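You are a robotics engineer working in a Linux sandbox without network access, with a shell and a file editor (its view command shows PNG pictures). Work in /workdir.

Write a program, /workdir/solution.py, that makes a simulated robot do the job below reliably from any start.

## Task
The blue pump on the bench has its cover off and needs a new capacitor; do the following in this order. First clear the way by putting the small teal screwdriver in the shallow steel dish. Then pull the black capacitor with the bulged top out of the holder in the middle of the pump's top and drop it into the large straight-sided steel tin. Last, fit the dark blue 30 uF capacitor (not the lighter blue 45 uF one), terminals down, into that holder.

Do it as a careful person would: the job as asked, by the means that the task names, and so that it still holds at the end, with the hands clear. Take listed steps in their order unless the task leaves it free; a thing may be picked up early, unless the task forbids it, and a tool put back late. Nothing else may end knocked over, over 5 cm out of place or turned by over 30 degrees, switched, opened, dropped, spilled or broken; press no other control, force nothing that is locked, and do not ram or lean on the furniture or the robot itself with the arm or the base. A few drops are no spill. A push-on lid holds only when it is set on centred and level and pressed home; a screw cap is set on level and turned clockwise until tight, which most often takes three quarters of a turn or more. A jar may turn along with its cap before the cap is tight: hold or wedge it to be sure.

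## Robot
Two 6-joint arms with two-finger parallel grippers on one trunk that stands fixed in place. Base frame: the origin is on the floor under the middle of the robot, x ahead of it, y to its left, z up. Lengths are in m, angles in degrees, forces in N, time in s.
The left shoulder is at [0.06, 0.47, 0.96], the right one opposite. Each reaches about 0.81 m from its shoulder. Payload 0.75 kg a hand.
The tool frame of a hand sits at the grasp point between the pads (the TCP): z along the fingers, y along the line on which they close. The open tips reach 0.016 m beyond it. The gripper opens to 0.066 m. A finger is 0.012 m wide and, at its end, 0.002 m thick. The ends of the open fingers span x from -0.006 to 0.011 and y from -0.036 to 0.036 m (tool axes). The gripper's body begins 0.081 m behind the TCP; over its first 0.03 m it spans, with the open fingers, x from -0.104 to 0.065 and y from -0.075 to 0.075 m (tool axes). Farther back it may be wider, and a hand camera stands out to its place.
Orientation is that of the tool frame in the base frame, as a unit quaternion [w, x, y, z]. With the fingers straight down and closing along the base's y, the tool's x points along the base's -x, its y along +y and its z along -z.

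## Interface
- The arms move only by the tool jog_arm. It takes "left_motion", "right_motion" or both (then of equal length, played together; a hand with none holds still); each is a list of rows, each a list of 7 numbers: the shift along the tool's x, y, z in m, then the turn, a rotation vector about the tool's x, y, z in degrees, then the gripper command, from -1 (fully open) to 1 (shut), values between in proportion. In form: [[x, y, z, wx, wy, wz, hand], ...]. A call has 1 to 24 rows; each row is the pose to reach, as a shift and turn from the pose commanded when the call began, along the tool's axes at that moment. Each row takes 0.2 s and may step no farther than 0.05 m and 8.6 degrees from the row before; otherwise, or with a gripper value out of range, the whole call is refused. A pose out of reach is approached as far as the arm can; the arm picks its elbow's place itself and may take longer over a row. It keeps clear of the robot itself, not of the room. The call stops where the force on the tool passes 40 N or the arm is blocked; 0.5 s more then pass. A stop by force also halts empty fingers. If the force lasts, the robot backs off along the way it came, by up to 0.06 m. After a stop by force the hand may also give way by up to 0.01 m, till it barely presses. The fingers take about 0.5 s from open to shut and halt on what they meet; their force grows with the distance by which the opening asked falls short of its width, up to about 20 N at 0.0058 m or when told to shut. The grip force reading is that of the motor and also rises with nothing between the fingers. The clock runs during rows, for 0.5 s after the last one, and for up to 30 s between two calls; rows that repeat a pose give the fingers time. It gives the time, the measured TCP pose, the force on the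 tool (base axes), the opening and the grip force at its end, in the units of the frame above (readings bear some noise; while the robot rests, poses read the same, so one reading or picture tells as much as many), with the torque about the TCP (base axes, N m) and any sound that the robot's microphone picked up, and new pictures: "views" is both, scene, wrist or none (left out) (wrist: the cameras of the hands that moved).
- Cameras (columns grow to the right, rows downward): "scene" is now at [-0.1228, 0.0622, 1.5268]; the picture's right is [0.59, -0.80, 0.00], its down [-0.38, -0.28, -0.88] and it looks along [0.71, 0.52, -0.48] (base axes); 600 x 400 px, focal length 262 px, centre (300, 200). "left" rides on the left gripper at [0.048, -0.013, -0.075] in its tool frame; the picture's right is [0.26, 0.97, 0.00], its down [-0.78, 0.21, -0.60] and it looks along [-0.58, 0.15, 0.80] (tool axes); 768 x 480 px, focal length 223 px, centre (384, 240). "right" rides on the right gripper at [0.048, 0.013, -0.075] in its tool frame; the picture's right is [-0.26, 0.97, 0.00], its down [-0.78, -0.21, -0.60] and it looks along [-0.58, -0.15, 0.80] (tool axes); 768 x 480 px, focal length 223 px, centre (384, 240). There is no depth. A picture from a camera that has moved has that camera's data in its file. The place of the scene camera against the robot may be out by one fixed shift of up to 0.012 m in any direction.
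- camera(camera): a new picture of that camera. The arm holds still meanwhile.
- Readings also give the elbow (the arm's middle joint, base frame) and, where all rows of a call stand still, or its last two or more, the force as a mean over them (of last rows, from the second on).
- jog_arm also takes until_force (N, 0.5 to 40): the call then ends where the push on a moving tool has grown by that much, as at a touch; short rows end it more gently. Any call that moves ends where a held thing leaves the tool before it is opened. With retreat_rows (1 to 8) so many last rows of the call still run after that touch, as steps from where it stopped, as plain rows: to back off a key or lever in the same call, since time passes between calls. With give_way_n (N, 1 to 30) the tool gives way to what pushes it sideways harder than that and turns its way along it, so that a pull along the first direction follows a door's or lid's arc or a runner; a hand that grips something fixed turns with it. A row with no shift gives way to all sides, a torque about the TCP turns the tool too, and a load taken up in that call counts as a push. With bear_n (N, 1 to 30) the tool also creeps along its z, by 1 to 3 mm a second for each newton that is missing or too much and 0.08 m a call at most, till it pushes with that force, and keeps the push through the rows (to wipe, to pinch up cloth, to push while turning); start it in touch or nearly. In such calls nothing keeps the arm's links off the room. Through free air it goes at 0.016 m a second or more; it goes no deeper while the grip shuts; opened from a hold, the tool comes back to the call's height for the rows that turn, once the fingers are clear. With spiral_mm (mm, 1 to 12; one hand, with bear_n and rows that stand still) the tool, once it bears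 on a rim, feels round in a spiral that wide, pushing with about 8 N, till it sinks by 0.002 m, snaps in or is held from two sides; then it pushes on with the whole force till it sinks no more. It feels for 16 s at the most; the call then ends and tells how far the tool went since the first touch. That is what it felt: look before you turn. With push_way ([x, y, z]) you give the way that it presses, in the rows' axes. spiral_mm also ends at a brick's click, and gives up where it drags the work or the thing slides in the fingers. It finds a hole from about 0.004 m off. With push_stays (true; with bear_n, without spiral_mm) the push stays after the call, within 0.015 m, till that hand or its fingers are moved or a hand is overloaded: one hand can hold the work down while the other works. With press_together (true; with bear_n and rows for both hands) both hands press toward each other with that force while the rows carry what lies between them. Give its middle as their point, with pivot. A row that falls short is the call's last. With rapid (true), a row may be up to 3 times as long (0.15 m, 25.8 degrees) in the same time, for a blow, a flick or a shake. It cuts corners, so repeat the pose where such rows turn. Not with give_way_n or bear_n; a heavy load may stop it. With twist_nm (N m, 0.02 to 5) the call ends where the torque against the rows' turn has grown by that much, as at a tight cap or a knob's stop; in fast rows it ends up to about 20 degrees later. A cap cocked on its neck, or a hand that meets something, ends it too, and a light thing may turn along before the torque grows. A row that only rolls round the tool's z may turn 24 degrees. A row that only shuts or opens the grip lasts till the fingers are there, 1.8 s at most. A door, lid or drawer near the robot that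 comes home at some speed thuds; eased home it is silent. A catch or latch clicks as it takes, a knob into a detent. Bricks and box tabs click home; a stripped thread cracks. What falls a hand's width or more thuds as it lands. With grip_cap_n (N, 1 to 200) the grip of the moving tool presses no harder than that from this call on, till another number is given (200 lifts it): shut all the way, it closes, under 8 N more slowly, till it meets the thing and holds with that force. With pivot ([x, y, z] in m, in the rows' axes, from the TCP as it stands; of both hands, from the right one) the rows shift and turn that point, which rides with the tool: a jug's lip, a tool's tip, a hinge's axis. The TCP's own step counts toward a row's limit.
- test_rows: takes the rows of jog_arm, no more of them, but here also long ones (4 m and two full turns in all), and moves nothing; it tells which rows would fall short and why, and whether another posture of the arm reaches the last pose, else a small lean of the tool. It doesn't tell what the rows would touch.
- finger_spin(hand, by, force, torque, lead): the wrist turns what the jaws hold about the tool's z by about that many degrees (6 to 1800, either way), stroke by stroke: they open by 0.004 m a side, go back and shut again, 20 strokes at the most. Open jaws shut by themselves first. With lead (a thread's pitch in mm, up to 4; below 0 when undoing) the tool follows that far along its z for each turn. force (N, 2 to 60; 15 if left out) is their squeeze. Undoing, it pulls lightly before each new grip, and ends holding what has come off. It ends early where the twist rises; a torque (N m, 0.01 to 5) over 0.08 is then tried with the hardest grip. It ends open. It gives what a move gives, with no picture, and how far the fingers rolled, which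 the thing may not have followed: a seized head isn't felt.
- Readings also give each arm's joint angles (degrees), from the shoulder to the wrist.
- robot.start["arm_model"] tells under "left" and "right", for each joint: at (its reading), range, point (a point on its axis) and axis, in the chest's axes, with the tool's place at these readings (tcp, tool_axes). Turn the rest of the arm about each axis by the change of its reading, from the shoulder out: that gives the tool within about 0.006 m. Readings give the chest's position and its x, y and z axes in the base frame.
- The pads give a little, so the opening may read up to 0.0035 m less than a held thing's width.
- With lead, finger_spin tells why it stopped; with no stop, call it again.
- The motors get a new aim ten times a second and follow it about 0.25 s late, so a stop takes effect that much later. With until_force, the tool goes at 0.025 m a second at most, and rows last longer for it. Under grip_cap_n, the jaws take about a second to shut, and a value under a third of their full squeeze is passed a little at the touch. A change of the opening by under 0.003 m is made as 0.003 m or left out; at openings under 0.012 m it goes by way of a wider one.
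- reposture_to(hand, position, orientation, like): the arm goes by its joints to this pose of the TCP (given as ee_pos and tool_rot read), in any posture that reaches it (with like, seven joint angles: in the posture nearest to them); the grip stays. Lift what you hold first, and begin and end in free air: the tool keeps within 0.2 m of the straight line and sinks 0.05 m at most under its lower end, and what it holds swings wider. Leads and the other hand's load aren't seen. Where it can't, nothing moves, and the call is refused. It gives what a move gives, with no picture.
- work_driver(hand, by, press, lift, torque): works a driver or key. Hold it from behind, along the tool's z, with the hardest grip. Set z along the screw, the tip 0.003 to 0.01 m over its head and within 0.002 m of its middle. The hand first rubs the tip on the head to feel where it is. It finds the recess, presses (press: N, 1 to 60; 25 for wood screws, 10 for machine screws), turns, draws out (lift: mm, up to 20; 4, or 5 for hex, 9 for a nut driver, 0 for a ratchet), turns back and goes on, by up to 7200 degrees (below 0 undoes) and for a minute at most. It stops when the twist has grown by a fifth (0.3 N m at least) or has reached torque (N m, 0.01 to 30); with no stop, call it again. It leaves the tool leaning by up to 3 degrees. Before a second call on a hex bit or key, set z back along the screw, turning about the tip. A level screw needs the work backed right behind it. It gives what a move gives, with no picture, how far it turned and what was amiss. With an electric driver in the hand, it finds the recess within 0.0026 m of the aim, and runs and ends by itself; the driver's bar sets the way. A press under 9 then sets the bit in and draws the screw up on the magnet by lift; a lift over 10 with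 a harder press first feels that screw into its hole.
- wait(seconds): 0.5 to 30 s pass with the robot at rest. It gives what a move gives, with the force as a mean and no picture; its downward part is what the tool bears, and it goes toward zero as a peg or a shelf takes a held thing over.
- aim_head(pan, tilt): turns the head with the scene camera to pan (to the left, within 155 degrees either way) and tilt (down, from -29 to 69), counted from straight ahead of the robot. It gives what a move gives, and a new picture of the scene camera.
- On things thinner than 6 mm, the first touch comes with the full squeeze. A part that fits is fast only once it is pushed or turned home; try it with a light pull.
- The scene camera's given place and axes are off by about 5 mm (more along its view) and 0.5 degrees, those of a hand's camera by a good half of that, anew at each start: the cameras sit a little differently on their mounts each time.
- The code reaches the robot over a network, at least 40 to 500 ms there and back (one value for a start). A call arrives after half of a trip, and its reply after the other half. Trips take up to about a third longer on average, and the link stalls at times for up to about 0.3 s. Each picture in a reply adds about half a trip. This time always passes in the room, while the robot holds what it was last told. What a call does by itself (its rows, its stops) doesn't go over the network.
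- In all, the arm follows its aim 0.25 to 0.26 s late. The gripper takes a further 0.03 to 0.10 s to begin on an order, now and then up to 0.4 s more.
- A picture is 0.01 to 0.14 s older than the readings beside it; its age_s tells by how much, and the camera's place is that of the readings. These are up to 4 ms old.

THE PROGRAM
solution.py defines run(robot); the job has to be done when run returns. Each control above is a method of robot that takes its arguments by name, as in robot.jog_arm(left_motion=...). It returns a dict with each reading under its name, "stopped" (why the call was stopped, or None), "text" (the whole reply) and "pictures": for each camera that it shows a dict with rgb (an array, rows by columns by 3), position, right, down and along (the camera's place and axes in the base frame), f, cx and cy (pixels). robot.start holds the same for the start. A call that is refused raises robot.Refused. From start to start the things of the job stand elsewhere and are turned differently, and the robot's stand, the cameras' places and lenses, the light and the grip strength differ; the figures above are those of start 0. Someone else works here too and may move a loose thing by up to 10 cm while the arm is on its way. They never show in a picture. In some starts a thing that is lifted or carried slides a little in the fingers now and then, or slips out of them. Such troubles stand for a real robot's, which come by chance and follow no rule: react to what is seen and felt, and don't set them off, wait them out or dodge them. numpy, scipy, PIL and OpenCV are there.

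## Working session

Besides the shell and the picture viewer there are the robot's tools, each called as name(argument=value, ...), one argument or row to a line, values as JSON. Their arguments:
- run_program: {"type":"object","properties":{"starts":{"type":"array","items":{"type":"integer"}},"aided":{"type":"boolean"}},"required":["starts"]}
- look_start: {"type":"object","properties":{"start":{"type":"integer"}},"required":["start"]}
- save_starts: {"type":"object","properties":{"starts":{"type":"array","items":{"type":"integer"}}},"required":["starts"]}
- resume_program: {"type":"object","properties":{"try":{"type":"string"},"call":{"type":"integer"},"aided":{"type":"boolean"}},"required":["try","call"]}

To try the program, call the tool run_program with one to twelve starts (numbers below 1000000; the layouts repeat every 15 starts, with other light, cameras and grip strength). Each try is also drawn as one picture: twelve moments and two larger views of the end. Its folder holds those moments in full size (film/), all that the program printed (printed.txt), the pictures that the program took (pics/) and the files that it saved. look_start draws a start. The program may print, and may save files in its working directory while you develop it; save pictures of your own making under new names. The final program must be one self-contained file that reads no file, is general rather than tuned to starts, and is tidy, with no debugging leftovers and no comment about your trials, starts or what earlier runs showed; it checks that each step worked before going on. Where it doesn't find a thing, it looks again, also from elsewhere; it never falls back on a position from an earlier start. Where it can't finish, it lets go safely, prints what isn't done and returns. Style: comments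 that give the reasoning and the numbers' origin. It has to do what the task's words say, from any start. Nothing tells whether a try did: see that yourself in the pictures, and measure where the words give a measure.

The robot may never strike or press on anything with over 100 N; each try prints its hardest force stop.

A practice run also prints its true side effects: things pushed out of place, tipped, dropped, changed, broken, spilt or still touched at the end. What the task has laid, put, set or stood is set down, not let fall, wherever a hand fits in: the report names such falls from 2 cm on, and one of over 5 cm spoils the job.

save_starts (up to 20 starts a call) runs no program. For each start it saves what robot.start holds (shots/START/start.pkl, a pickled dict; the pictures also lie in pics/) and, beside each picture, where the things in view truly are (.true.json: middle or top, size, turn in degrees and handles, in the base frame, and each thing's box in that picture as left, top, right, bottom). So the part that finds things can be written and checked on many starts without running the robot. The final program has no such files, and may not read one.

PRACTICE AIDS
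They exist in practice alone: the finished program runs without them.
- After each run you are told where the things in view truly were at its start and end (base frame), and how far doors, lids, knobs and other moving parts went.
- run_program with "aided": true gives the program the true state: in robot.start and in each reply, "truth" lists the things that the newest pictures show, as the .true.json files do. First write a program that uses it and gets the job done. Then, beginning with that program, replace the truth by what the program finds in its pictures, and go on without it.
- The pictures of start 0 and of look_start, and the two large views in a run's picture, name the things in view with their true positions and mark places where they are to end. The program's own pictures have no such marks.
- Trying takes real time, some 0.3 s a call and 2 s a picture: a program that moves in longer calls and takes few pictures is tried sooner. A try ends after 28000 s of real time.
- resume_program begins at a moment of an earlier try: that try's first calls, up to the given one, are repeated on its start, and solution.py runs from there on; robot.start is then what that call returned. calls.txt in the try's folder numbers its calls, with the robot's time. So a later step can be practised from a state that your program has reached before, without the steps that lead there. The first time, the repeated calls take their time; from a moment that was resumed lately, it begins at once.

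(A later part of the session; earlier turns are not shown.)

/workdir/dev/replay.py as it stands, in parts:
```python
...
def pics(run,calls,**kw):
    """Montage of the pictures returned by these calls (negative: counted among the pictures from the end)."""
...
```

```bash
cd /workdir && sed -n 420,610p parts/70_job.py
```

```text
        for _ in range(4):
            take = self.plan(thing)[0]
            arm, grip, R = take.grip.arm, take.grip, take.R
            if arm is looked:
                break
            arm.opening = thing.opening
            self.travel(arm, thing.pose.at - R @ grip.at + stand_off(R, FAR), R)
            self.see_thing(arm, thing, 0.14)
            looked = arm
        self.travel(arm, thing.pose.at - R @ grip.at + stand_off(R, NEAR), R)
        for distance in (NEAR, 0.012):
            before = thing.pose
            arm.settle(before.at - R @ grip.at + stand_off(R, distance), R, 0.003)
            self.see_thing(arm, thing, 0.14)
            if apart(thing.pose.at, before.at) > 0.02 or thing.pose.axis @ before.axis < 0.9:
                raise Trouble(f"the {thing.name} has moved")
        p = thing.pose.at - R @ grip.at
        arm.settle(p + 0.004 * UP, R, 0.002)
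        arm.slide(p, R)
        arm.grip(0.0)
        # The pads give by up to 3.5 mm.
        if abs(arm.width + 0.0015 - 2 * thing.radius) > 0.004:
            raise Trouble(f"the fingers have missed the {thing.name}")
        self.held, self.grip = thing, Grip(arm, (thing.pose.at - arm.p) @ arm.R, grip.axis)
        self.lift(thing, take.site)

    def lift(self, thing, site):
        """A capacitor that has slid down hangs by its very rim; it is set back to be taken anew."""
        arm, planned, start = self.arm, self.grip, self.arm.p
        arm.settle(start + 0.03 * UP, arm.R, 0.005)
        self.hand_view(arm)
        slid = (arm.R @ (planned.at - self.grip.at))[2]
        self.note("slid", slid * 1000)
        if slid > 0.01:
            arm.press(2, 2)
            self.let_go(thing)
            raise Trouble(f"the {thing.name} has slid in the fingers")
        arm.settle(start + (site.lift + slid) * UP, arm.R, 0.005)

    # -- putting

    def over(self, put, height):
        """The TCP that holds the load so high over its site, by what is known now."""
        site = self.goal_of(self.held) if put.site.final else put.site
        return site.tcp(self.held, self.grip, put.R) + height * UP

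    def see_site(self, site):
        view = self.hand_view(self.arm)
        if site.final and self.held.vessel:
            self.see_vessel(view, self.held.vessel)
        elif site.final:
            self.see_deck(view)
        elif not bare(view, site.spot):
            self.taken.append(site.spot)
            raise Trouble("the spot on the bench is not free")

    def carry(self, thing, aside=False):
        """Take the load to where the plan says, looking twice on the way in, and leave it there."""
        arm, put = self.grip.arm, self.plan(thing, aside)[1]
        self.travel(arm, self.over(put, put.site.lift + ABOVE), put.R)
        self.see_site(put.site)
        if put.site.final:
            put = self.plan(thing)[1]
        before = self.over(put, put.site.lift)
        self.travel(arm, before, put.R)
        self.see_site(put.site)
        if apart(self.over(put, 0), before) > 0.025:
            raise Trouble(f"the place for the {thing.name} has moved")
        if put.site.final and thing is self.new:
            self.insert(thing, bearing(put.R[:, 2]))
        else:
            arm.settle(self.over(put, put.site.lift), put.R, 0.004)
            arm.settle(self.over(put, put.drop or 0.012), put.R, 0.003)
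            if not put.drop:
                arm.press(2.4, 2)
        thing.pose = self.load()
        self.let_go(thing)
        arm.opening = FULL_OPENING
        arm.slide(arm.p + stand_off(arm.R, FAR - NEAR))
        self.see_thing(arm, thing, 0.14)

    def let_go(self, thing):
        """The fingers open only a little, as the holder or a vessel's wall may be near."""
        self.arm.grip(thing.opening - 0.008)
        self.held = self.grip = None
        self.arm.settle(self.arm.p + stand_off(self.arm.R, NEAR), self.arm.R, 0.008)

    def see_foot(self):
        """The load's foot against the holder's mouth, both taken from one picture."""
        self.see_deck(self.hand_view(self.arm))
        pose = self.load()
        foot = pose.at - self.held.half * pose.axis - self.deck
        self.note("foot", foot * 1000, pose.axis / DEG)
        return foot

    def thread(self, aim_at):
        """Lower the foot into the holder by sight. That leaves 1.7 mm all round, and the foot
        drifts as it sinks, so it has to start within 0.8 mm. False if the rim stops it."""
        stalls, foot = 0, self.see_foot()
        for _ in range(18):
            if foot[2] < -0.010:
                return True
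            # The rim is met 3 mm under the deck.
            entering = foot[2] < -0.005 or apart(foot, aim_at) < (0.0008 if foot[2] > 0.001 else 0.0013)
            height = foot[2] - 0.006 if entering else max(foot[2] - 0.004, 0.003)
            self.arm.nudge(self.grip.at - self.held.half * self.grip.axis, self.grip.axis,
                           self.deck + at_height(aim_at, height))
            before, foot = foot, self.see_foot()
            stalls += entering and before[2] - foot[2] < 0.002
            if stalls == 2:
                break
        return False

    def insert(self, thing, yaw):
        """Should the rim stop the foot, the pictures are a little off: it is aimed 1.5 mm to each side in turn."""
        arm = self.arm
        for aim_at in [np.zeros(3), *0.0015 * level(yaw + np.array([0, 180, 90, 270]) * DEG)]:
            for height in (0.016, 0.009):
                R = aim(yaw, self.grip.pitch) @ self.grip.roll
                arm.settle(self.deck + (thing.half + height) * UP - R @ self.grip.at, R, 0.002)
                self.see_foot()
            if self.thread(aim_at):
                # The holder is a loose sleeve, so a light push takes it to the bottom.
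                for force in (3, 7):
                    arm.press(3.6, force)
                    if self.see_foot()[2] < 0.004 - HOLDER_DEPTH:
                        break
                return
            arm.slide(arm.p + 0.018 * UP)
        raise Trouble("the capacitor does not go into the holder")

    # -- the steps

    def recover(self, thing):
        """After a trouble: see whether the load is still there, and draw back into free air."""
        arm = self.arm
        if self.held and self.grip.arm.width < thing.radius:
            if apart(self.grip.arm.p, thing.pose.at) > 0.06:
                thing.pose = None
            self.held = self.grip = None
        with suppress(Trouble):
            if not self.held and not arm.opening:
                arm.grip(thing.opening)
            if arm.p[2] < DECK + 0.09:
                arm.slide(arm.p + (0.05 * UP if self.held else stand_off(arm.R, NEAR)))

    def deliver(self, thing):
        """One step of the job. It only counts as done once the thing is seen in its place."""
        self.variety, thing.doubts = 0.0, []
        for _ in range(12):
            try:
                if self.missing():
                    self.survey()
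                if not self.held and self.is_home(thing):
                    return True
                if not self.held:
                    self.fetch(thing)
                self.carry(thing)
            except Trouble as trouble:
                print(f"Trying again, as {trouble}.")
                self.note("trouble", trouble)
                self.recover(thing)
                self.variety = min(self.variety + 0.15, 0.6)
        return False

    def finish(self):
        """Set down what is still held, and take both hands away from the work."""
        if self.held:
            with suppress(Trouble):
                self.carry(self.held, aside=True)
        for arm in self.arms:
            with suppress(Trouble):
                self.park(arm)


def run(robot):
    job = Job(robot)
    steps = [(job.driver, "put the screwdriver in the dish"), (job.old, "drop the bulged capacitor into the tin"),
             (job.new, "fit the 30 uF capacitor")]
    while steps and job.deliver(steps[0][0]):
        steps.pop(0)
    job.finish()
    print("Not done: " + "; ".join(text for _, text in steps) + "." if steps else "All three steps are done.")
```

```bash
cd /workdir && cat parts/40_view.py parts/50_find.py
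```

```text
# ---------------------------------------------------------------- pictures

class View:
    """One picture with its camera, and the spheres that are known to block its sight."""

    def __init__(self, picture, blockers=(), arm=None):
        self.eye = np.array(picture["position"], float)
        self.axes = np.array([picture["right"], picture["down"], picture["along"]], float)
        self.f, self.middle = picture["f"], np.array([picture["cx"], picture["cy"]])
        self.rgb = cv2.GaussianBlur(np.asarray(picture["rgb"], np.float32), (0, 0), 0.7)
        self.arm = arm
        if arm:
            self.mount = (self.eye - arm.read_p) @ arm.read_R, self.axes @ arm.read_R
            self.ride(arm.p, arm.R)
            # The grey fingers fill most of the lowest rows, and so give the colour cast away.
            low = self.rgb[-70:].reshape(-1, 3)
            grey = low[low.sum(1) <= np.percentile(low.sum(1), 70)].mean(0) + 1
            self.rgb *= grey.mean() / grey
        r, g, b = self.rgb.transpose(2, 0, 1)
        # Ratios to the brightness take out shading; the 30 keeps noise in dark parts small.
        total = r + g + b + 30
        self.light = np.log(total)
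        self.red = (r - b) / total
        self.blue, self.dark = -self.red, -self.light
        self.teal = (g - r) / total
        # Blur would shift the edge of a ratio toward the darker side, and this one has to be exact.
        self.navy = (b - g) / total.mean()
        self.pixels = np.stack(np.meshgrid(np.arange(r.shape[1]), np.arange(r.shape[0])), -1) + 0.5
        self.clear = np.pad(np.ones((r.shape[0] - 6, r.shape[1] - 6), np.uint8), 3)
        self.hide(blockers)

    def hide(self, spheres):
        """Leave out all that the given spheres cover."""
        rays = self.rays(self.pixels[1::2, 1::2])
        free = np.ones(rays.shape[:2], bool)
        for *centre, radius in spheres:
            offset = centre - self.eye
            free &= rays @ offset < np.sqrt(max(offset @ offset - radius ** 2, 0))
        self.clear = self.clear & cv2.resize(free.astype(np.uint8), self.clear.shape[::-1])

    def mask(self, pixels):
        """The convex hull of pixels."""
        hull = cv2.convexHull(np.clip(pixels - 0.5, -2000, 2000).astype(np.float32))
        return cv2.fillConvexPoly(np.zeros_like(self.clear), np.rint(hull * 16).astype(np.int32), 1, shift=4)

    def ride(self, p, R):
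        """Put a camera whose place is given in a hand's tool frame where that hand is."""
        eye, axes = self.mount
        self.eye, self.axes = p + R @ eye, axes @ R.T

    def project(self, points):
        seen = (points - self.eye) @ self.axes.T
        return seen[..., :2] / np.maximum(seen[..., 2:], 1e-4) * self.f + self.middle

    def rays(self, pixels):
        flat = (pixels - self.middle) / self.f
        return unit(np.concatenate([flat, np.ones_like(flat[..., :1])], -1) @ self.axes)

    def on_level(self, pixels, z):
        rays = self.rays(pixels)
        return self.eye + rays * (z - self.eye[2]) / np.minimum(rays[..., 2:], -0.05)

    def sample(self, image, points):
        """The image's values where points of the room appear."""
        at = self.project(points) - 0.5
        return map_coordinates(image, [at[..., 1], at[..., 0]], order=1, mode="nearest")

    def shows(self, points):
        return self.sample(self.clear, points) > 0


@dataclass
class Pose:
    """Place of a round thing: a point on its axis, and the axis."""
    at: np.ndarray
    axis: np.ndarray
    fit: float = 0.0


@dataclass
class Edge:
    """Points on an outline, the outline's direction there, and what marks it in a picture:
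    a step down by `contrast` on the way out, or a bright line."""
    points: np.ndarray
    tangents: np.ndarray
    inside: np.ndarray
    image: np.ndarray
    contrast: float
    line: bool = False


def across(axis, hint=(0.3, 0.5, 0.8)):
    a = unit(hint - axis * (axis @ hint))
    return a, np.cross(axis, a)


def circle(at, axis, radius, count=72):
    """Points and tangents."""
    a, b = across(axis)
    angle = np.arange(count)[:, None] * 2 * np.pi / count
    out = np.cos(angle) * a + np.sin(angle) * b
    return at + radius * out, np.cross(axis, out)


def snap(view, pose, edges_of, reaches, sway):
    """Move a pose until its edges lie on the picture's. Each round looks `reach` pixels to both
    sides of every edge point and solves for a shift and a tilt by robust least squares; `sway`
    is the tilt (radians) that counts like one pixel of misfit. fit is the share of points met."""
    at, axis, fit = pose.at, pose.axis, 0.0
    for reach in reaches:
        rows, gaps, weights, count = [], [], [], 0
        for edge in edges_of(at, axis):
            seen = view.shows(edge.points)
            points, sight = edge.points[seen], edge.points[seen] - view.eye
            out = unit(np.cross(edge.tangents[seen], sight))
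            out *= np.sign(((points - edge.inside) * out).sum(1, keepdims=True))
            pixel = np.linalg.norm(sight, axis=1, keepdims=True) / view.f
            steps = np.arange(-reach - 3, reach + 3.01, 0.5)
            profile = view.sample(edge.image, points[:, None] + (out * pixel)[:, None] * steps[:, None])
            if edge.line:
                signal = profile[:, 5:-5] - (profile[:, :-10] + profile[:, 10:]) / 2
            else:
                signal = profile[:, 3:-7] - profile[:, 7:-3]
            best = signal[:, 1:-1].argmax(1) + 1
            low, top, high = (signal[np.arange(len(best)), best + k] for k in (-1, 0, 1))
            gaps.append(steps[best + 5] + np.clip((high - low) / (4 * (2 * top - low - high) + 1e-9), -0.25, 0.25))
            weights.append(np.clip(top / edge.contrast, 0, 1) ** 2 * (top >= np.maximum(low, high)))
            rows.append(np.c_[out, np.cross(points - at, out)] / pixel)
            count += len(points)
        if count < 12:
            return Pose(pose.at, pose.axis, 0.0)
        rows, gaps, weights = np.vstack(rows), np.concatenate(gaps), np.concatenate(weights)
        stiff = np.diag([1 / 0.02 ** 2] * 3 + [1 / sway ** 2] * 3)
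        back = np.r_[pose.at - at, np.cross(axis, pose.axis)]
        step = np.zeros(6)
        for spread in np.geomspace(reach, max(reach / 6, 0.6), 6):
            w = weights / (1 + ((gaps - rows @ step) / spread) ** 2) ** 2
            step = np.linalg.solve(rows.T @ (rows * w[:, None]) + stiff, rows.T @ (w * gaps) + stiff @ back)
        fit = (weights * (np.abs(gaps - rows @ step) < 1.5)).sum() / count
        at, axis = at + step[:3], turn(step[3:]) @ axis
    return Pose(at, axis, fit)


# ---------------------------------------------------------------- finding round things

@dataclass(frozen=True)
class Ring:
    """A circle on a thing, `rise` above its top face, and what marks it in a picture."""
    radius: float
    rise: float
    image: str
    contrast: float
    line: bool = False


# Contrasts are about half of what these edges show in a dim, hazy picture.
DECK_RINGS = (Ring(DECK_R, 0.0, "red", 0.04), Ring(FLANGE_R, 0.0, "blue", 0.04),
              Ring(RING_R, 0.001, "light", 0.2, line=True))
DISH_RINGS = (Ring(DISH_R - 0.002, 0.0, "light", 0.06, line=True), Ring(DISH_R - 0.0015, 0.0, "blue", 0.015),
              Ring(DISH_FLOOR_R, -0.036, "light", 0.1))
TIN_RINGS = (Ring(TIN_R - 0.001, 0.0, "light", 0.1, line=True),)
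# From afar the tin's thin rim is faint, and the dark wall inside it has to help.
FAR_TIN_RINGS = (Ring(TIN_R - 0.001, 0.0, "light", 0.05, line=True), Ring(TIN_R - 0.005, 0.0, "dark", 0.2))


def level_grid(around, half, cell):
    t = np.arange(-half, half + cell / 2, cell)
    return around + np.stack([*np.meshgrid(t, t, indexing="ij"), np.zeros((len(t), len(t)))], -1)


def ring_votes(view, ring, grid, cell, margin):
    """For each inner cell of a level grid: the share of the ring round it that is marked in
    the picture, and the share that is in sight."""
    flat = view.sample(getattr(view, ring.image), grid + ring.rise * UP) / ring.contrast
    seen = view.shows(grid + ring.rise * UP)
    count = len(grid) - 2 * margin
    votes, sight = np.zeros((2, count, count))

    def shifted(image, way, extra):
        i, j = np.rint(way[:2] * (ring.radius / cell + extra)).astype(int) + margin
        return image[i:i + count, j:j + count]

    ways = level(np.arange(48) * 2 * np.pi / 48)
    for way in ways:
        inner, on, outer = (shifted(flat, way, extra) for extra in (-2, 0, 2))
        signal = on - np.maximum(inner, outer) if ring.line else inner - outer
        votes += np.clip(signal, -0.5, 1) * shifted(seen, way, 0)
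        sight += shifted(seen, way, 0)
    return votes / len(ways), sight / len(ways)


def find_rings(view, rings, around, half, lifts=(0.0,), allowed=None):
    """The best place for an upright round thing within `half` of `around`, at any of the given
    changes of height. Its fit is the vote, less for a thing that is partly hidden."""
    cell = max(np.linalg.norm(around - view.eye) / view.f, 0.0015)
    margin = int(max(ring.radius for ring in rings) / cell) + 4
    grid = level_grid(around, half + margin * cell, cell)
    inner = grid[margin:-margin, margin:-margin]
    free = True if allowed is None else allowed(inner)
    best = Pose(around, UP, 0.0)
    for lift in lifts:
        votes, sight = np.mean([ring_votes(view, ring, grid + lift * UP, cell, margin) for ring in rings], 0)
        score = votes / np.sqrt(np.maximum(sight, 0.3)) * free
        peak = np.unravel_index(score.argmax(), score.shape)
        if score[peak] > best.fit:
            best = Pose(inner[peak] + lift * UP, UP, score[peak])
    return best


def snap_rings(view, rings, guesses, sway):
    """The best fit of a round thing from any of the guesses."""
    def edges(at, axis):
        return [Edge(*circle(at + ring.rise * axis, axis, ring.radius), at + ring.rise * axis,
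                     getattr(view, ring.image), ring.contrast, ring.line) for ring in rings]
    return max((snap(view, pose, edges, (8, 6, 4, 3, 2), sway) for pose in guesses), key=lambda pose: pose.fit)


def find_pump(view, allowed):
    """The pump from afar: where a column of its size is steel blue, and the air round it is not."""
    r, g, b = view.rgb.transpose(2, 0, 1)
    steel = (view.blue > np.median(view.blue) + 0.08) & (b - g < 0.62 * (b - r)) & (b - r < 0.55 * b)
    steel = cv2.blur(steel.astype(np.float32), (3, 3))
    grid = level_grid(np.zeros(3), 1.3, 0.01)
    side = unit(np.cross(grid - view.eye, UP))

    def share(offsets, heights):
        return np.mean([view.sample(steel, grid + x * side + z * UP) for x in offsets for z in heights], 0)

    body = np.linspace(BENCH, DECK - 0.05, 10)
    score = (share(np.linspace(-0.06, 0.06, 5), body) - 0.6 * share((-0.11, 0.11), body)
             - 0.4 * share((-0.04, 0, 0.04), (BENCH - 0.13, BENCH - 0.1, DECK, DECK + 0.03)))
    peak = np.unravel_index((score * allowed(grid)).argmax(), score.shape)
    return Pose(at_height(grid[peak], DECK), UP, score[peak])


def pump_yaw(view, deck):
    """The way that the pump is turned, by the red lead on its deck; None if that is hidden."""
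    r, g, b = view.rgb.transpose(2, 0, 1)
    points = deck + 0.004 * UP + level(np.arange(360) * DEG) * np.linspace(0.031, 0.043, 5)[:, None, None]
    redness, seen = view.sample((r - g) / (r + g + b + 30), points), view.shows(points)
    if seen.mean() < 0.5:
        return None
    lead = uniform_filter1d(((redness - np.median(redness[seen])) * seen).mean(0), 5, mode="wrap")
    return lead.argmax() * DEG - LEAD_AT if lead.max() > 0.035 else None


def bare(view, spot):
    """Whether the bench round a spot has the warm tone of the wood near by, as far as it shows."""
    points = level_grid(spot, 0.15, 0.005).reshape(-1, 3)
    points = points[view.shows(points)]
    tone = view.sample(view.red, points)
    odd = np.abs(tone - np.percentile(tone, 65))[apart(points, spot) < 0.045] > 0.06
    return odd.sum() <= 0.2 * len(odd)


# ---------------------------------------------------------------- finding the loose things

def navy(view):
    """(blue - green) / (blue - red) is about 0.8 on the 30 uF sleeve and 0.5 on the 45 uF one."""
    r, g, b = view.rgb.transpose(2, 0, 1)
    return (b - g > 0.66 * (b - r)) & (b - g > 0.22 * b + 6)


def teal(view):
    """The same ratio is 0.2 to 0.35 on the screwdriver's handle, and 0.5 on the pump's paint."""
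    r, g, b = view.rgb.transpose(2, 0, 1)
    return (b - g < 0.42 * (b - r)) & (view.teal > 0.055) & (b > 0.9 * g)


def black(view):
    """Darker than the bench, and without a tone: shadows on wood, and the tin's inside, are warm."""
    return (view.light < np.percentile(view.light[view.clear > 0], 65) - 0.35) & (np.abs(view.red + 0.015) < 0.035)


@dataclass(eq=False)
class Vessel:
    """`at` is the middle of its rim; `doubts` are places where a close look did not find it."""
    name: str
    rings: tuple
    far_rings: tuple
    radius: float
    top: float
    floor: float
    at: np.ndarray = None
    doubts: list = field(default_factory=list)


@dataclass(eq=False)
class Thing:
    """A loose thing. Its body is a cylinder; its pose is that cylinder's middle, with the axis toward
    a capacitor's top or the screwdriver's blade. `profile` lists radii and heights of its coloured part."""
    name: str
    radius: float
    half: float
    profile: tuple
    colour: callable
    image: str
    contrast: float
    pitch: float
    vessel: Vessel = None
    blade: float = 0.0
    pose: Pose = None
    doubts: list = field(default_factory=list)

    @property
    def opening(self):
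        """Some 10 mm to spare on each side."""
        return 2 * self.radius + (0.018 if self.blade else 0.021)

    def spheres(self, at, axis):
        end = (self.half - self.radius) * axis
        body = beads(at - end, at + end, self.radius, 5)
        if not self.blade:
            return body
        return np.vstack([body, beads(at + end, at + (self.half + self.blade) * axis, 0.0025, 8)[2:]])

    def height(self, axis):
        """How far its middle is above its lowest point."""
        rise = axis[..., 2]
        return np.maximum(self.half * np.abs(rise) + self.radius * np.sqrt(np.maximum(1 - rise ** 2, 0)),
                          -(self.half + self.blade) * rise)

    def resting(self, spot, axis):
        """Its pose when it rests on the level of `spot`, with its middle right above that."""
        return Pose(spot + self.height(axis) * UP, axis)


def outline(view, thing, at, axis):
    """Points and tangents, evenly spread on the silhouette of a thing's coloured part."""
    points = np.vstack([circle(at + height * axis, axis, radius, 60)[0] for radius, height in thing.profile])
    pixels = np.clip(view.project(points), -2000, 2000).astype(np.float32)
    corners = cv2.convexHull(pixels, returnPoints=False).ravel()
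    after = np.roll(corners, -1)
    lengths = np.linalg.norm(pixels[after] - pixels[corners], axis=1)
    index, share = np.divmod(np.interp(np.arange(0.5, 90) / 90 * lengths.sum(), np.r_[0, lengths.cumsum()],
                                       np.arange(len(corners) + 1)), 1)
    start, end = points[corners[index.astype(int)]], points[after[index.astype(int)]]
    return start + share[:, None] * (end - start), end - start


def hide_thing(view, thing, pose, floor=0.0):
    """Leave out what a thing covers, with 1 mm to spare, down to `floor`."""
    profile = [*thing.profile, (0.002, thing.half + thing.blade)]
    points = np.vstack([circle(pose.at + height * pose.axis, pose.axis, radius + 0.001)[0] for radius, height in profile])
    view.clear = view.clear & (1 - view.mask(view.project(np.maximum(points, [-np.inf, -np.inf, floor]))))


def overlap(view, thing, pose, mask):
    """Intersection over union of a mask and a thing's silhouette, where they are in sight."""
    shape = view.mask(view.project(outline(view, thing, pose.at, pose.axis)[0]))
    return (shape & mask & view.clear).sum() / max(((shape | mask) & view.clear).sum(), 0.6 * shape.sum(), 1)


def patches(view, thing, around):
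    """Masks of the patches of a thing's colour that are large enough to be it, with print and
    glare filled in."""
    scale = view.f / np.linalg.norm(around - view.eye)
    gap = int(0.12 * thing.radius * scale) * 2 + 1
    mask = cv2.morphologyEx(thing.colour(view) & view.clear, cv2.MORPH_CLOSE, np.ones((gap, gap), np.uint8))
    count, labels, stats, _ = cv2.connectedComponentsWithStats(mask)
    least = max(0.2 * (thing.radius * scale) ** 2 * np.pi, 5)
    return [view.mask(view.pixels[labels == k]) for k in range(1, count) if stats[k, 4] >= least]


def find_thing(view, thing, around, half):
    """Poses, best first, in which the thing would look like a patch within `half` of `around`
    if it stood or lay on that level. Which end of a lying thing is which is left open."""
    lying = list(level(np.arange(36) * np.pi / 36))
    found = []
    for mask in patches(view, thing, around):
        middle = view.pixels[mask > 0].mean(0)
        if apart(view.on_level(middle, around[2] + thing.radius), around) > half:
            continue
        for axes in [lying] + [[UP]] * (not thing.blade):
            poses = [thing.resting(around, axis) for axis in axes]
            for pose in poses:
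                pose.at = view.on_level(middle, pose.at[2])
                # The near end looms larger, so the silhouette's middle is not the thing's.
                shape = view.mask(view.project(outline(view, thing, pose.at, pose.axis)[0]))
                pose.at = view.on_level(2 * middle - view.pixels[shape > 0].mean(0), pose.at[2])
                pose.fit = overlap(view, thing, pose, mask)
            found.append(max(poses, key=lambda pose: pose.fit))
    return sorted(found, key=lambda pose: -pose.fit)


def snap_thing(view, thing, guesses, sway, floor=0.0):
    """The best fit of a capacitor's outline from any of the guesses. Below `floor` it is hidden."""
    def edges(at, axis):
        points, tangents = outline(view, thing, at, axis)
        shown = points[:, 2] > floor
        return [Edge(points[shown], tangents[shown], at, getattr(view, thing.image), thing.contrast)]
    return max((snap(view, pose, edges, (10, 6, 3, 2), sway) for pose in guesses), key=lambda pose: pose.fit)


def blade_way(view, pose):
    """The axis of a lying screwdriver, turned to the blade: on that side the handle has its waist,
    and so about 40 % less of its colour."""
    along, beside = np.linspace(0.008, 0.02, 9)[:, None, None], np.linspace(-0.008, 0.008, 17)[:, None]

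    def colour(way):
        return np.maximum(view.sample(view.teal, pose.at + along * way + beside * np.cross(UP, way)), 0).sum()
    return min(pose.axis, -pose.axis, key=colour)
```

```bash
cd /workdir && cat parts/30_plan.py parts/60_moves.py; cat dev/tail.py dev/tr.sh dev/replay.py dev/fits.py
```

```text
# ---------------------------------------------------------------- keeping clear

def post(at, radius, top, foot=0.0, hollow=False):
    """An upright cylinder; a hollow one is only its wall."""
    return [at[0], at[1], radius, top, foot, float(hollow)]


def pump_posts(deck, yaw):
    """The motor, its foot, four lugs with their studs, and the outlet with its flange."""
    posts = [post(deck, FLANGE_R, deck[2]), post(deck, 0.093, 0.90)]
    for k in range(4):
        stud = deck + level(yaw + (k + 0.5) * np.pi / 2) * STUD_XY * 2 ** 0.5
        posts += [post(stud, LUG_R, deck[2] - 0.002, deck[2] - 0.03), post(stud, STUD_R, deck[2] + STUD_RISE, deck[2])]
    pipe = deck + level(yaw + np.pi / 2) * PIPE_AT
    return posts + [post(pipe, PIPE_R, PIPE_TOP), post(pipe, 0.048, 0.94)]


@dataclass
class Room:
    """What there is to keep clear of. Only round the job's own `sites`, and hardly farther `back`
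    than they, is the bench taken to be free; elsewhere the hand stays above the tallest thing on
    it, the 1.07 m switch box."""
    posts: list
    sites: np.ndarray
    back: np.ndarray
    floor: float = BENCH

    def gaps(self, spheres):
        """The distance of each sphere from the posts, the bench and the robot's own table."""
        x, y, z, r = spheres.T
        px, py, radius, top, foot, hollow = np.array(self.posts).T
        side = np.hypot(x[:, None] - px, y[:, None] - py) - radius
        side, over = np.where(hollow > 0, np.abs(side), side), np.maximum(z[:, None] - top, foot - z[:, None])
        away = np.hypot(np.maximum(side, 0), np.maximum(over, 0)) + np.minimum(np.maximum(side, over), 0)
        return np.minimum(away.min(1), z - np.where(x < 0.21, 0.85, self.floor)) - r

    def clearances(self, arm, q, shape):
        """The same for the spheres of a hand, also from the part of the bench that is not known."""
        hand, forearm = arm.body(q, shape)
        inside = np.minimum(0.31 - apart(hand[:, None, :3], self.sites).min(1),
                            (self.sites @ self.back).max() + 0.07 - hand[:, :3] @ self.back)
        unknown = np.maximum(inside, hand[:, 2] - 1.08) - hand[:, 3]
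        return np.minimum(np.minimum(self.gaps(hand), unknown), self.gaps(forearm).min())


# Roughly how far a radian of each joint takes the hand; the roll counts as it swings the load.
SWEEP = np.array([0.5, 0.5, 0.35, 0.1, 0.2, 0.08])


def route(arm, goal, room, shape):
    """A path of postures to `goal` that keeps 3.5 cm clear, or near its ends as much as they do.
    It is first sought by way of stations above and behind both ends, then among scattered ones."""
    ends = np.array([arm.q, goal])
    gaps = np.array([room.clearances(arm, q, shape).min() for q in ends])
    stations = []
    for q in ends:
        p, R = arm.pose(q)
        stations.append(np.r_[q[0], arm.REST[1:3], q[3], max(q[4], 45 * DEG), q[5]])
        stations += [arm.solve(p + way, R) for up in (0, 0.05, 0.12, 0.22, 0.32)
                     for way in (up * UP, up * UP - 0.06 * R[:, 2], up * UP - 0.13 * level(q[0]))]
    stations = [q for q in stations if q is not None]
    random = np.random.default_rng(0)
    for growth in (0.15, 0.1, 0.05, 0.0):
        def free(q):
            # The margin grows with the distance from a tight end, as does the arm's straying.
            away = np.linalg.norm((q - ends) * SWEEP, axis=1)
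            return room.clearances(arm, q, shape).min() > min(0.038, *(gaps + growth * away)) - 0.004

        way = shortest_way(np.array([*ends, *filter(free, stations)]), free)
        if way is not None:
            return way
        scatter = random.normal(size=(40, 6)) * np.array([10, 15, 15, 10, 15, 15]) * DEG
        stations += list(np.clip(random.choice(stations, 40) + scatter, *arm.limits.T))
    raise Trouble("there is no free way for the arm")


def shortest_way(nodes, free):
    """From the first posture to the second. A link is only tested once a shortest way uses it."""
    lengths = np.linalg.norm((nodes[:, None] - nodes) * SWEEP, axis=-1) + 0.02
    tested = set()
    for _ in range(400):
        distance, before = dijkstra(lengths, indices=1, return_predecessors=True)
        if np.isinf(distance[0]):
            break
        way = [0]
        while way[-1] != 1:
            way.append(before[way[-1]])
        for a, b in zip(way, way[1:]):
            between = np.linspace(nodes[a], nodes[b], int(lengths[a, b] / 0.012) + 3)[1:-1]
            if (a, b) not in tested and not all(map(free, between)):
                lengths[a, b] = lengths[b, a] = np.inf
                break
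            tested.add((a, b))
        else:
            return nodes[way[1:]]
    return None


# ---------------------------------------------------------------- choosing how to hold

YAWS = np.arange(-180, 180, 6) * DEG
TILTS = (-20, -10, 0, 10, 20)
# An empty hand stops to look at these distances from where it is going. A load would hide that
# place from there, so a full hand first looks from a little ABOVE where it is to sink.
FAR, NEAR, ABOVE = 0.10, 0.045, 0.025


@dataclass(eq=False)
class Grip:
    """How a thing sits in a hand: its middle and its axis in tool axes."""
    arm: Arm
    at: np.ndarray
    axis: np.ndarray

    def __post_init__(self):
        # The hand's pitch, and the small roll, at which the thing is upright.
        self.pitch = np.arctan2(-self.axis[2], self.axis[0])
        self.roll = tilt_to(unit(self.axis * [1, 0, 1]), self.axis)


def grips_for(thing, arm):
    """The ways to take a thing. A capacitor is held 71 mm above its foot, which keeps the fingers
    over the pump's studs, and far enough out for the camera to see that foot. The thin handle is
    held by the very tips, as they meet what it lies on."""
    pitches = np.arange(-180, 180, 4) * DEG
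    axes = np.c_[np.cos(pitches), 0 * pitches, -np.sin(pitches)]
    if thing.blade:
        return [Grip(arm, np.array([0.001, 0, 0.012]), axis) for axis in axes]
    return [Grip(arm, [0.002, 0, 0.003] - (0.071 - thing.half) * axis, axis) for axis in axes]


@dataclass(eq=False)
class Site:
    """A place where a thing is taken or put. Each row of `ways` is a yaw of the hand, a lean of
    the thing from upright, a height to let go from and a cost; `lift` is how far the thing has
    to rise straight up to come free. Beyond the `steepest` pitch the camera would not see the
    work. The goal of a step is `final`, and takes the screwdriver by its whole length."""
    spot: np.ndarray
    ways: np.ndarray
    lift: float = 0.03
    steepest: float = 110 * DEG
    final: bool = False

    def tcp(self, thing, grip, R):
        axis = R @ grip.axis
        at = self.spot + thing.height(axis)[..., None] * UP
        return at - R @ grip.at - self.final * thing.blade / 2 * axis * [1, 1, 0]


def upright(leans=(0,), drops=(0.0,)):
    return np.array([(yaw, lean * DEG, drop, abs(np.sin(lean * DEG)) + 20 * drop)
                     for yaw in YAWS for lean in leans for drop in drops])


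def lying(headings, twists=(0,), tilts=(0,)):
    """The fingers may close up to `twists` off square, and the thing be `tilts` off level."""
    return np.array([(heading + (twist + 90 - 90 * way) * DEG, (90 * way + tilt) * DEG, 0,
                      (twist / 30) ** 2 + (tilt / 20) ** 2)
                     for heading in headings for way in (1, -1) for twist in twists for tilt in tilts])


@dataclass
class Move:
    cost: float
    grip: Grip = None
    site: Site = None
    R: np.ndarray = None
    drop: float = 0.0


def stand_off(R, distance):
    """From a hand's goal to where it waits: back along the fingers, and somewhat higher."""
    return distance * (0.35 * UP - R[..., 2])


def best_move(thing, grip, site, room, shape, near=None):
    """The cheapest way for a hand with this grip to be at a site: far from the joints' limits
    and from all posts, at a good pitch, and if `near` is given, close to that posture.
    The hand does not lean far beyond the site, where the bench is not known to be free."""
    arm, best = grip.arm, Move(np.inf)
    yaw, lean, drop, cost = site.ways.T
    pitch = (grip.pitch + lean) % (2 * np.pi)
    fingers = level(yaw) * np.cos(pitch)[:, None]
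    beyond = np.maximum(-fingers @ level(bearing(site.spot - arm.shoulder)), 0)
    possible = (pitch > 14 * DEG) & (pitch < site.steepest) & (beyond < 0.5)
    possible &= apart(site.spot - arm.wrist * fingers, arm.shoulder) < 0.64
    if not possible.any():
        return best
    yaw, pitch, drop, cost = yaw[possible], pitch[possible], drop[possible], (cost + 6 * beyond)[possible]
    R = aim(yaw, pitch) @ grip.roll
    p = site.tcp(thing, grip, R)
    low, high = p + drop[:, None] * UP, p + site.lift * UP
    q = arm.postures(np.array([low, high, low + stand_off(R, NEAR), high + ABOVE * UP, low + stand_off(R, FAR)]), R)
    cost = cost + arm.strain(q).max(0) + 0.1 * q[0, :, 3] ** 2 + np.minimum(3 * (pitch - thing.pitch) ** 2, 1.2)
    if near is not None:
        cost += 0.4 * np.linalg.norm((q[0] - near) * SWEEP, axis=1)
    cost[~(np.abs(q - q[0]).max((0, 2)) < 80 * DEG)] = np.inf
    # The hand is known best near its tips, where it is measured against the work.
    wanted = np.minimum(0.012 + 0.2 * np.linalg.norm(shape[:, :3], axis=1), 0.04) + np.array([[0, 0, 0.005, 0.01, 0.01]]).T
    for k in np.argsort(cost)[:60]:
        if cost[k] >= best.cost:
            break
        gaps = np.array([room.clearances(arm, posture, shape) for posture in q[:, k]])
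        total = cost[k] + 3 * np.maximum(1 - gaps / wanted, 0).max() ** 2
        if gaps.min() > 0.002 and total < best.cost:
            best = Move(total, grip, site, R[k], drop[k])
    return best


import sys, time
sys.path.insert(0,'/workdir')
from dev.rec import Rec, fmt
_run=run
def run(robot):
    robot=Rec(robot); f=open('trace.txt','w')
    def note(self,*a): print(len(robot.log)-1,*map(fmt,a),file=f,flush=True)
    Scene.note=note
    try: _run(robot)
    except Exception as e:
        import traceback; traceback.print_exc(file=f); print('CRASH',repr(e),[x.name for x in traceback.extract_tb(e.__traceback__)][2:])
    finally: robot.save(); print('cpu %.0f'%time.process_time(),file=f,flush=True)
#!/bin/sh
# short trace: tr.sh run [first] [last]
awk -v a=${2:-0} -v b=${3:-9999} '$1+0>=a && $1+0<=b' runs/$1/trace.txt | sed -E 's/([0-9]\.[0-9]{3})[0-9]/\1/g; s/0\.([0-9]{3})/.\1/g; s/30 uF capacitor/new/; s/bulged capacitor/old/; s/screwdriver/drv/' | cut -c1-${W:-150}
"""Replays a recorded try against the current parts (calls must come in the same order)."""
import pickle,sys
from dev.lib import *
import sol_lib
from dev.rec import fmt
class End(BaseException): pass
class Replay:
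    class Refused(Exception): pass
    def __init__(s,run,upto=None):
        s.log=pickle.load(open(run+'/r_log.pkl','rb')); s.start=s.log[0][2]; s.i=0; s.upto=upto or len(s.log)-1
    def __getattr__(s,n):
        def g(**kw):
            if n=='test_rows': return {}
            if s.i>=s.upto: raise End('end of log at %s'%n)
            s.i+=1
            if s.log[s.i][0]!=n: raise End('call %d: %s, recorded %s'%(s.i,n,s.log[s.i][0]))
            return s.log[s.i][2]
        return g
def replay(run,upto=None,quiet=False):
    r=Replay(run,upto); jobs=[]
    np.set_printoptions(precision=4,suppress=True,linewidth=220)
    init=Job.__init__
    def ini(self,*a): init(self,*a); jobs.append(self)
    Job.__init__=ini
    Scene.note=lambda self,*a: quiet or print(r.i,*map(fmt,a))
    try: sol_lib.run(r)
    except (End,Trouble) as e: print('ended',repr(e))
    Job.__init__=init
    return jobs[0],r
def readings(run,side,first=0,last=10**6):
    np.set_printoptions(precision=4,suppress=True,linewidth=220)
    log=pickle.load(open(run+'/r_log.pkl','rb'))
    for i,(n,kw,o) in enumerate(log):
        if first<=i<=last and side+'_motion' in kw:
            rows=kw[side+'_motion']
            print(i,'%.1f'%o['t'],len(rows),np.round(np.array(rows[-1][:3])*1000,1),np.round(rows[-1][3:],1),'p',np.round(o[side+'_ee_pos'],4),'F',o[side+'_wrist_force'],'w',o[side+'_gripper_width'],o['stopped'] or '',{k:v for k,v in kw.items() if 'motion' not in k and k!='push_way'} or '')
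def pics(run,calls,**kw):
    """Montage of the pictures returned by these calls (negative: counted among the pictures from the end)."""
    log=pickle.load(open(run+'/r_log.pkl','rb')); has=[i for i,l in enumerate(log) if l[2].get('pictures')]; ims=[]
    for c in calls:
        c=has[c] if c<0 else c
        a=np.array(list(log[c][2]['pictures'].values())[0]['rgb']).copy()
        x,y=(kw.get('crop') or (0,0))[:2]
        cv2.putText(a,str(c),(x+4,y+18),0,.6,(0,255,0),2); ims.append(a)
    mont(ims,'/workdir/pics/m.png',**kw)
def views(run,calls=None):
    log=pickle.load(open(run+'/r_log.pkl','rb')); arms={s:Arm(Fake(log[0][2]),s) for s in ('left','right')}; has=[i for i,l in enumerate(log) if l[0]=='camera' and l[1]['camera']!='scene']
    calls=has if calls is None else [has[c] if c<0 else c for c in calls]
    for i,(n,kw,o) in enumerate(log):
        if 'left_ee_pos' in o: [a.read(o) for a in arms.values()]
        if i in calls and i in has:
            arm=arms[kw['camera']]; v=View(o['pictures'][arm.side],placed(arm.fingers(arm.width,9)+[0,0,0,.003],arm.p,arm.R),arm); v.arm=arm; v.i=i
            yield v
"""Replays a run and draws every ring fit made at the given calls."""
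from dev.replay import *
def fits(run,calls,crop=(180,60,600,480),cols=4,scale=1.,extra=None):
    ims=[]; real=sol_lib.snap; state={}
    def spy(view,pose,edges_of,*a):
        o=real(view,pose,edges_of,*a); i=state['r'].i
        if i in calls:
            if not ims or state.get('i')!=i:
                a=np.clip(view.rgb,0,255).astype(np.uint8); cv2.putText(a,str(i),(crop[0]+4,crop[1]+18),0,.6,(0,255,0),2); ims.append(a); state['i']=i
            for e in edges_of(o.at,o.axis): draw(view,e.points[view.shows(e.points)],(0,255,0),ims[-1])
            if extra: draw(view,extra,(255,0,0),ims[-1])
        return o
    sol_lib.snap=spy; init=Replay.__init__
    def ini(s,*a): init(s,*a); state['r']=s
    Replay.__init__=ini
    try: job,r=replay(run,max(calls),quiet=True)
    finally: sol_lib.snap=real; Replay.__init__=init
    mont(ims,'/workdir/pics/m.png',cols=cols,crop=crop,scale=scale); return job
```

```bash
cd /workdir && W=230 dev/tr.sh 020_start10 | tail -50 | head -40; cat runs/020_start10/printed.txt | head -20
```

```text
146 trouble the new is not where it was
149 new ((0.78 [.710 .779 .821] [.000 .000 1.000]) (0.70 [.741 .804 .800] [.642 .766 .000]))
149 plan 2.03 1.46 0.57 left 44.00 True [.458 .834 1.049] 0.00 24.00
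151 new ((0.84 [.710 .756 .821] [.000 .000 1.000]) (0.67 [.724 .760 .800] [.984 .173 .000]) (0.11 [.717 .807 .821] [.000 .000 1.000]))
151 new ((0.96 [.712 .753 .821] [.005 .005 1.000]) (0.38 [.736 .760 .769] [.984 .173 .001]) (0.92 [.742 .808 .820] [.002 .004 1.000]))
151 plan 1.69 1.27 0.42 left 40.00 True [.458 .834 1.049] 0.00 6.00
153 new ((0.69 [.714 .764 .821] [.000 .000 1.000]) (0.66 [.728 .777 .800] [.342 .939 .000]))
153 new ((0.90 [.710 .754 .821] [.005 .003 1.000]) (0.44 [.724 .779 .813] [.468 .883 .006]))
155 new ((0.66 [.714 .764 .821] [.000 .000 1.000]) (0.60 [.730 .775 .800] [.258 .965 .000]))
155 new ((0.18 [.718 .764 .812] [-.033 .003 .999]) (0.20 [.728 .775 .807] [.304 .952 .004]))
155 trouble the new is not where it was
158 new ((0.68 [.741 .805 .800] [.642 .766 .000]))
160 deck 0.85 [.459 .835 1.093] [-.002 -.006 1.000] [0.0 0.3 -0.6 -2.2 1.2 -2.6]
160 holder new 0.18 [-.011 -.013 .000] [-.001 -.000 1.000]
160 new ((0.22 [.737 .811 .800] [-.342 .939 .000]) (0.20 [.716 .811 .821] [.000 .000 1.000]))
160 new ((0.10 [.736 .811 .799] [-.341 .939 .000]) (0.90 [.736 .804 .828] [-.010 .020 .999]))
160 plan 2.66 2.03 0.63 left 32.00 True [.459 .834 1.049] 0.00 18.00
163 new ((0.10 [.734 .826 .800] [.819 .573 .000]) (0.09 [.719 .812 .821] [.000 .000 1.000]))
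163 new ((0.45 [.754 .823 .802] [.763 .646 -.001]) (0.91 [.741 .811 .822] [.004 -.010 .999]))
163 plan 3.30 2.63 0.67 left 32.00 True [.459 .834 1.049] 0.00 18.00
165 new ((0.46 [.741 .805 .800] [.087 .996 .000]))
165 new ((0.15 [.741 .804 .790] [.092 .995 .002]))
165 trouble the new is not where it was
168 new ((0.70 [.741 .804 .800] [.642 .766 .000]))
170 deck 0.81 [.458 .835 1.092] [.011 -.008 .999] [-0.0 0.4 -0.6 -2.1 1.5 -2.2]
170 holder new 0.24 [-.010 -.012 -.000] [-.001 -.001 1.000]
170 new ((0.18 [.738 .810 .800] [-.173 .984 .000]) (0.15 [.718 .811 .821] [.000 .000 1.000]))
170 new ((0.12 [.735 .809 .798] [-.172 .985 .000]) (0.90 [.734 .802 .828] [-.006 .019 .999]))
170 plan 2.79 2.25 0.54 left 36.00 True [.459 .834 1.049] 0.00 78.00
174 new ((0.11 [.735 .816 .800] [-.173 .984 .000]) (0.11 [.717 .810 .821] [.000 .000 1.000]))
174 new ((0.31 [.727 .822 .816] [-.173 .984 -.007]) (0.88 [.741 .809 .819] [.012 -.006 .999]))
174 plan 3.21 2.65 0.56 left 32.00 True [.459 .834 1.049] 0.00 12.00
177 new ((0.26 [.734 .808 .800] [.000 1.000 .000]))
177 new ((0.13 [.740 .804 .797] [.000 1.000 .000]))
177 trouble the new is not where it was
180 new ()
182 deck 0.82 [.458 .835 1.092] [.007 -.012 .999] [-0.0 0.3 -0.7 -2.1 1.5 -1.9]
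182 holder new 0.20 [-.010 -.012 .001] [-.001 -.000 1.000]
182 new ()
182 new ()
Trying again, as the 30 uF capacitor is not where it was.
Trying again, as the 30 uF capacitor is not where it was.
Trying again, as the 30 uF capacitor is not where it was.
Trying again, as not found: 30 uF capacitor.
Trying again, as the 30 uF capacitor is not where it was.
Trying again, as the 30 uF capacitor is not where it was.
Trying again, as not found: 30 uF capacitor.
Trying again, as the 30 uF capacitor is not where it was.
Trying again, as the 30 uF capacitor is not where it was.
Trying again, as the 30 uF capacitor is not where it was.
Trying again, as the 30 uF capacitor is not where it was.
Trying again, as not found: 30 uF capacitor.
Not done: fit the 30 uF capacitor.
```

```bash
cd /workdir && W=200 dev/tr.sh 020_start0 | head -40; cat runs/020_start0/printed.txt | head -8; ls runs/020_start0
```

```text
2 pump (0.78 [.300 .810 1.093] [.000 .000 1.000])
3 survey dish (0.64 [.393 .592 .812] [.000 .000 1.000])
3 survey tin (0.60 [.525 .467 .880] [.000 .000 1.000])
3 new ((0.81 [.547 .790 .821] [.000 .000 1.000]) (0.70 [.572 .816 .800] [.766 .642 .000]))
5 deck 0.74 [.318 .849 1.105] [.009 -.066 .997] [.000 .000 .000 .000 .000 .000]
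5 in vessel drv 0.00
5 drv ((0.87 [.338 .780 1.099] [.766 .642 .000]) (0.46 [.673 .808 .786] [-.996 .087 .000]) (0.21 [.462 .865 .786] [.173 .984 .000]))
5 plan 2.48 1.81 0.67 left 156.00 True [.393 .592 .792] 0.00 96.00
10 deck 0.85 [.326 .834 1.098] [-.024 -.012 .999] [0.0 0.0 -0.2 -3.0 2.0 -0.0]
10 drv ((0.90 [.329 .787 1.099] [.707 .707 .000]))
10 plan 1.76 1.22 0.54 left 152.00 True [.393 .592 .792] 0.00 96.00
12 deck 0.84 [.312 .838 1.093] [-.004 .004 1.000] [0.0 0.3 -0.2 -0.8 2.5 -3.0]
12 drv ((0.92 [.328 .786 1.099] [.707 .707 .000]))
14 deck 0.85 [.312 .838 1.093] [-.000 .005 1.000] [0.0 0.3 -0.1 -0.7 2.4 -2.9]
14 drv ((0.92 [.329 .786 1.099] [.707 .707 .000]))
19 slid 0.00
19 plan 0.72 0.00 0.72 left 152.00 True [.393 .592 .792] 0.00 -36.00
21 trouble the left arm was stopped in row 1 (left hand): the held thing left the tool; the commanded pose is now the measured one
22 plan 1.94 1.31 0.63 left 152.00 True [.393 .592 .792] 0.00 84.00
24 deck 0.85 [.312 .840 1.091] [-.001 -.015 .999] [0.0 0.3 -0.0 -0.7 2.3 -2.8]
24 drv ((0.06 [.332 .737 .786] [-.087 .996 .000]))
24 trouble the drv is not where it was
30 deck 0.77 [.315 .839 1.092] [-.008 -.016 .999] [0.0 0.3 -0.2 -0.9 2.4 -2.8]
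30 in vessel drv 0.00
30 drv ()
35 deck 0.77 [.312 .839 1.092] [-.009 -.000 1.000] [0.0 0.5 -0.5 -0.8 2.6 -2.8]
35 in vessel drv 0.00
35 drv ((0.50 [.657 .807 .786] [.000 1.000 .000]) (0.06 [.392 .720 .786] [.087 .996 .000]))
40 deck 0.79 [.315 .839 1.094] [.004 -.019 .999] [-0.0 0.5 -0.7 -0.9 2.7 -2.5]
40 in vessel drv 0.00
40 drv ()
40 trouble not found: drv
44 deck 0.76 [.314 .838 1.092] [-.002 -.015 .999] [0.0 0.6 -0.7 -1.1 2.8 -2.5]
44 in vessel drv 0.00
44 drv ()
49 deck 0.76 [.313 .837 1.093] [-.008 .000 1.000] [0.0 0.7 -0.9 -1.2 3.0 -2.5]
49 in vessel drv 0.00
49 drv ((0.52 [.659 .802 .786] [.087 .996 .000]))
54 deck 0.81 [.315 .838 1.093] [.007 -.013 .999] [0.0 0.7 -0.9 -1.1 3.0 -2.4]
54 in vessel drv 0.00
Trying again, as the left arm was stopped in row 1 (left hand): the held thing left the tool; the commanded pose is now the measured one.
Trying again, as the screwdriver is not where it was.
Trying again, as not found: screwdriver.
Trying again, as not found: screwdriver.
Trying again, as not found: screwdriver.
Trying again, as not found: screwdriver.
Trying again, as not found: screwdriver.
Trying again, as not found: screwdriver.
calls.txt
film
film.png
pics
printed.txt
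r_log.pkl
r_notes.pkl
solution.py
trace.txt
```

```bash
cd /workdir && W=230 dev/tr.sh 020_start10 | grep -n "new" | head -24; cat dev/lib.py dev/rec.py; python3 -c "
from dev.replay import *
pics('runs/020_start10',[151,153,155,163],cols=2,crop=(150,40,640,480))
"
```

```text
4:3 new ((0.70 [.713 .784 .821] [.000 .000 1.000]) (0.63 [.744 .809 .800] [.573 .819 .000]))
45:65 new ((0.64 [.729 .769 .800] [.258 .965 .000]) (0.58 [.713 .765 .821] [.000 .000 1.000]))
46:65 new ((0.35 [.734 .772 .799] [.229 .973 -.014]) (0.93 [.711 .751 .819] [-.000 .011 .999]))
48:70 new ((0.91 [.711 .752 .821] [.000 .000 1.000]) (0.67 [.725 .759 .800] [.906 .422 .000]) (0.10 [.734 .822 .800] [.766 .642 .000]))
49:70 new ((0.93 [.712 .751 .819] [.006 .011 .999]) (0.30 [.731 .760 .776] [.908 .418 .002]) (0.30 [.749 .822 .804] [.765 .643 -.002]))
50:73 new ((0.62 [.714 .763 .821] [.000 .000 1.000]) (0.59 [.733 .767 .800] [.173 .984 .000]))
51:73 new ((0.09 [.718 .763 .812] [-.000 -.006 1.000]) (0.25 [.732 .763 .807] [.180 .983 .015]))
52:73 trouble the new is not where it was
53:76 new ((0.77 [.710 .779 .821] [.000 .000 1.000]) (0.69 [.742 .804 .800] [.707 .707 .000]))
55:78 new ((0.87 [.711 .753 .821] [.000 .000 1.000]) (0.68 [.725 .757 .800] [.984 .173 .000]) (0.12 [.718 .804 .821] [.000 .000 1.000]))
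56:78 new ((0.97 [.713 .751 .820] [.005 .005 1.000]) (0.37 [.738 .758 .764] [.985 .170 .001]) (0.20 [.710 .790 .815] [-.000 .000 1.000]))
58:80 new ((0.65 [.730 .771 .800] [.342 .939 .000]) (0.64 [.715 .763 .821] [.000 .000 1.000]))
59:80 new ((0.35 [.729 .772 .809] [.334 .942 -.002]) (0.29 [.720 .761 .806] [-.000 -.002 1.000]))
60:80 trouble the new is not where it was
61:83 new ((0.67 [.742 .806 .800] [.573 .819 .000]))
63:85 holder new 0.21 [-.010 -.012 -.000] [-.001 -.000 1.000]
64:85 new ((0.25 [.744 .809 .800] [-.173 .984 .000]) (0.21 [.724 .811 .821] [.000 .000 1.000]))
65:85 new ((0.25 [.768 .820 .820] [-.175 .984 -.001]) (0.91 [.738 .801 .829] [-.004 .009 .999]))
67:89 new ((0.14 [.736 .823 .800] [.965 .258 .000]) (0.12 [.720 .810 .821] [.000 .000 1.000]))
68:89 new ((0.34 [.722 .802 .841] [.953 .302 .005]) (0.91 [.742 .809 .820] [.008 -.005 1.000]))
70:91 new ((0.34 [.737 .805 .800] [.087 .996 .000]))
71:91 new ((0.16 [.741 .802 .792] [.094 .995 .003]))
72:91 trouble the new is not where it was
73:94 new ((0.68 [.741 .805 .800] [.642 .766 .000]))
import glob,sys,types
sys.path.insert(0,'/workdir')
src=''.join(open(f).read() for f in sorted(glob.glob('/workdir/parts/*.py')))
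import os
open('/tmp/sl%d'%os.getpid(),'w').write(src); os.replace('/tmp/sl%d'%os.getpid(),'/tmp/sol_lib.py')
sys.path.insert(0,'/tmp')
from sol_lib import *
from dev.data import *
from dev.mont import mont
np.set_printoptions(precision=2,suppress=True,linewidth=200)
class Fake:
    def __init__(s,start): s.start=start
def hand_view(d,opening=.066,grow=.002):
    a=Arm(Fake(d['start']),d['side']); sh=a.hand_shape(opening)[14:]
    sh=a.hand_shape(opening); sh=sh[sh[:,2]>-.07]
    return View(d['pic'],np.c_[d['p']+sh[:,:3]@d['R'].T,sh[:,3]+grow])
def draw(v,pts,col=(0,255,0),img=None,s=1):
    img=cv2.resize(np.clip(v.rgb,0,255).astype(np.uint8),None,fx=s,fy=s,interpolation=cv2.INTER_CUBIC) if img is None else img
    for x,y in v.project(np.reshape(pts,(-1,3)))*s:
        if abs(x)<1e4 and abs(y)<1e4: cv2.circle(img,(int(x),int(y)),1,col,-1)
    return img
import pickle,time
class Rec:
    """Development wrapper: records every call and reply."""
    def __init__(s,robot):
        s._r=robot; s.start=robot.start; s.Refused=robot.Refused; s.log=[('start',{},robot.start)]; s.notes=[]
    def __getattr__(s,n):
        f=getattr(s._r,n)
        def g(**kw):
            o=f(**kw); s.log.append((n,kw,o)); return o
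        return g
    def note(s,*a): s.notes.append((len(s.log)-1,)+a)
    def save(s):
        pickle.dump(s.log,open('r_log.pkl','wb')); pickle.dump(s.notes,open('r_notes.pkl','wb'))
import numpy as np
def fmt(x):
    if isinstance(x,(float,np.floating)): return '%.2f'%x
    if isinstance(x,np.ndarray): return '['+' '.join(('%.1f' if np.abs(x).max()>2 else '%.4f')%v for v in x.ravel())+']'
    if isinstance(x,(list,tuple)): return '('+' '.join(map(fmt,x))+')'
    if hasattr(x,'fit'): return fmt((x.fit,x.at,x.axis))
    return str(x)
```

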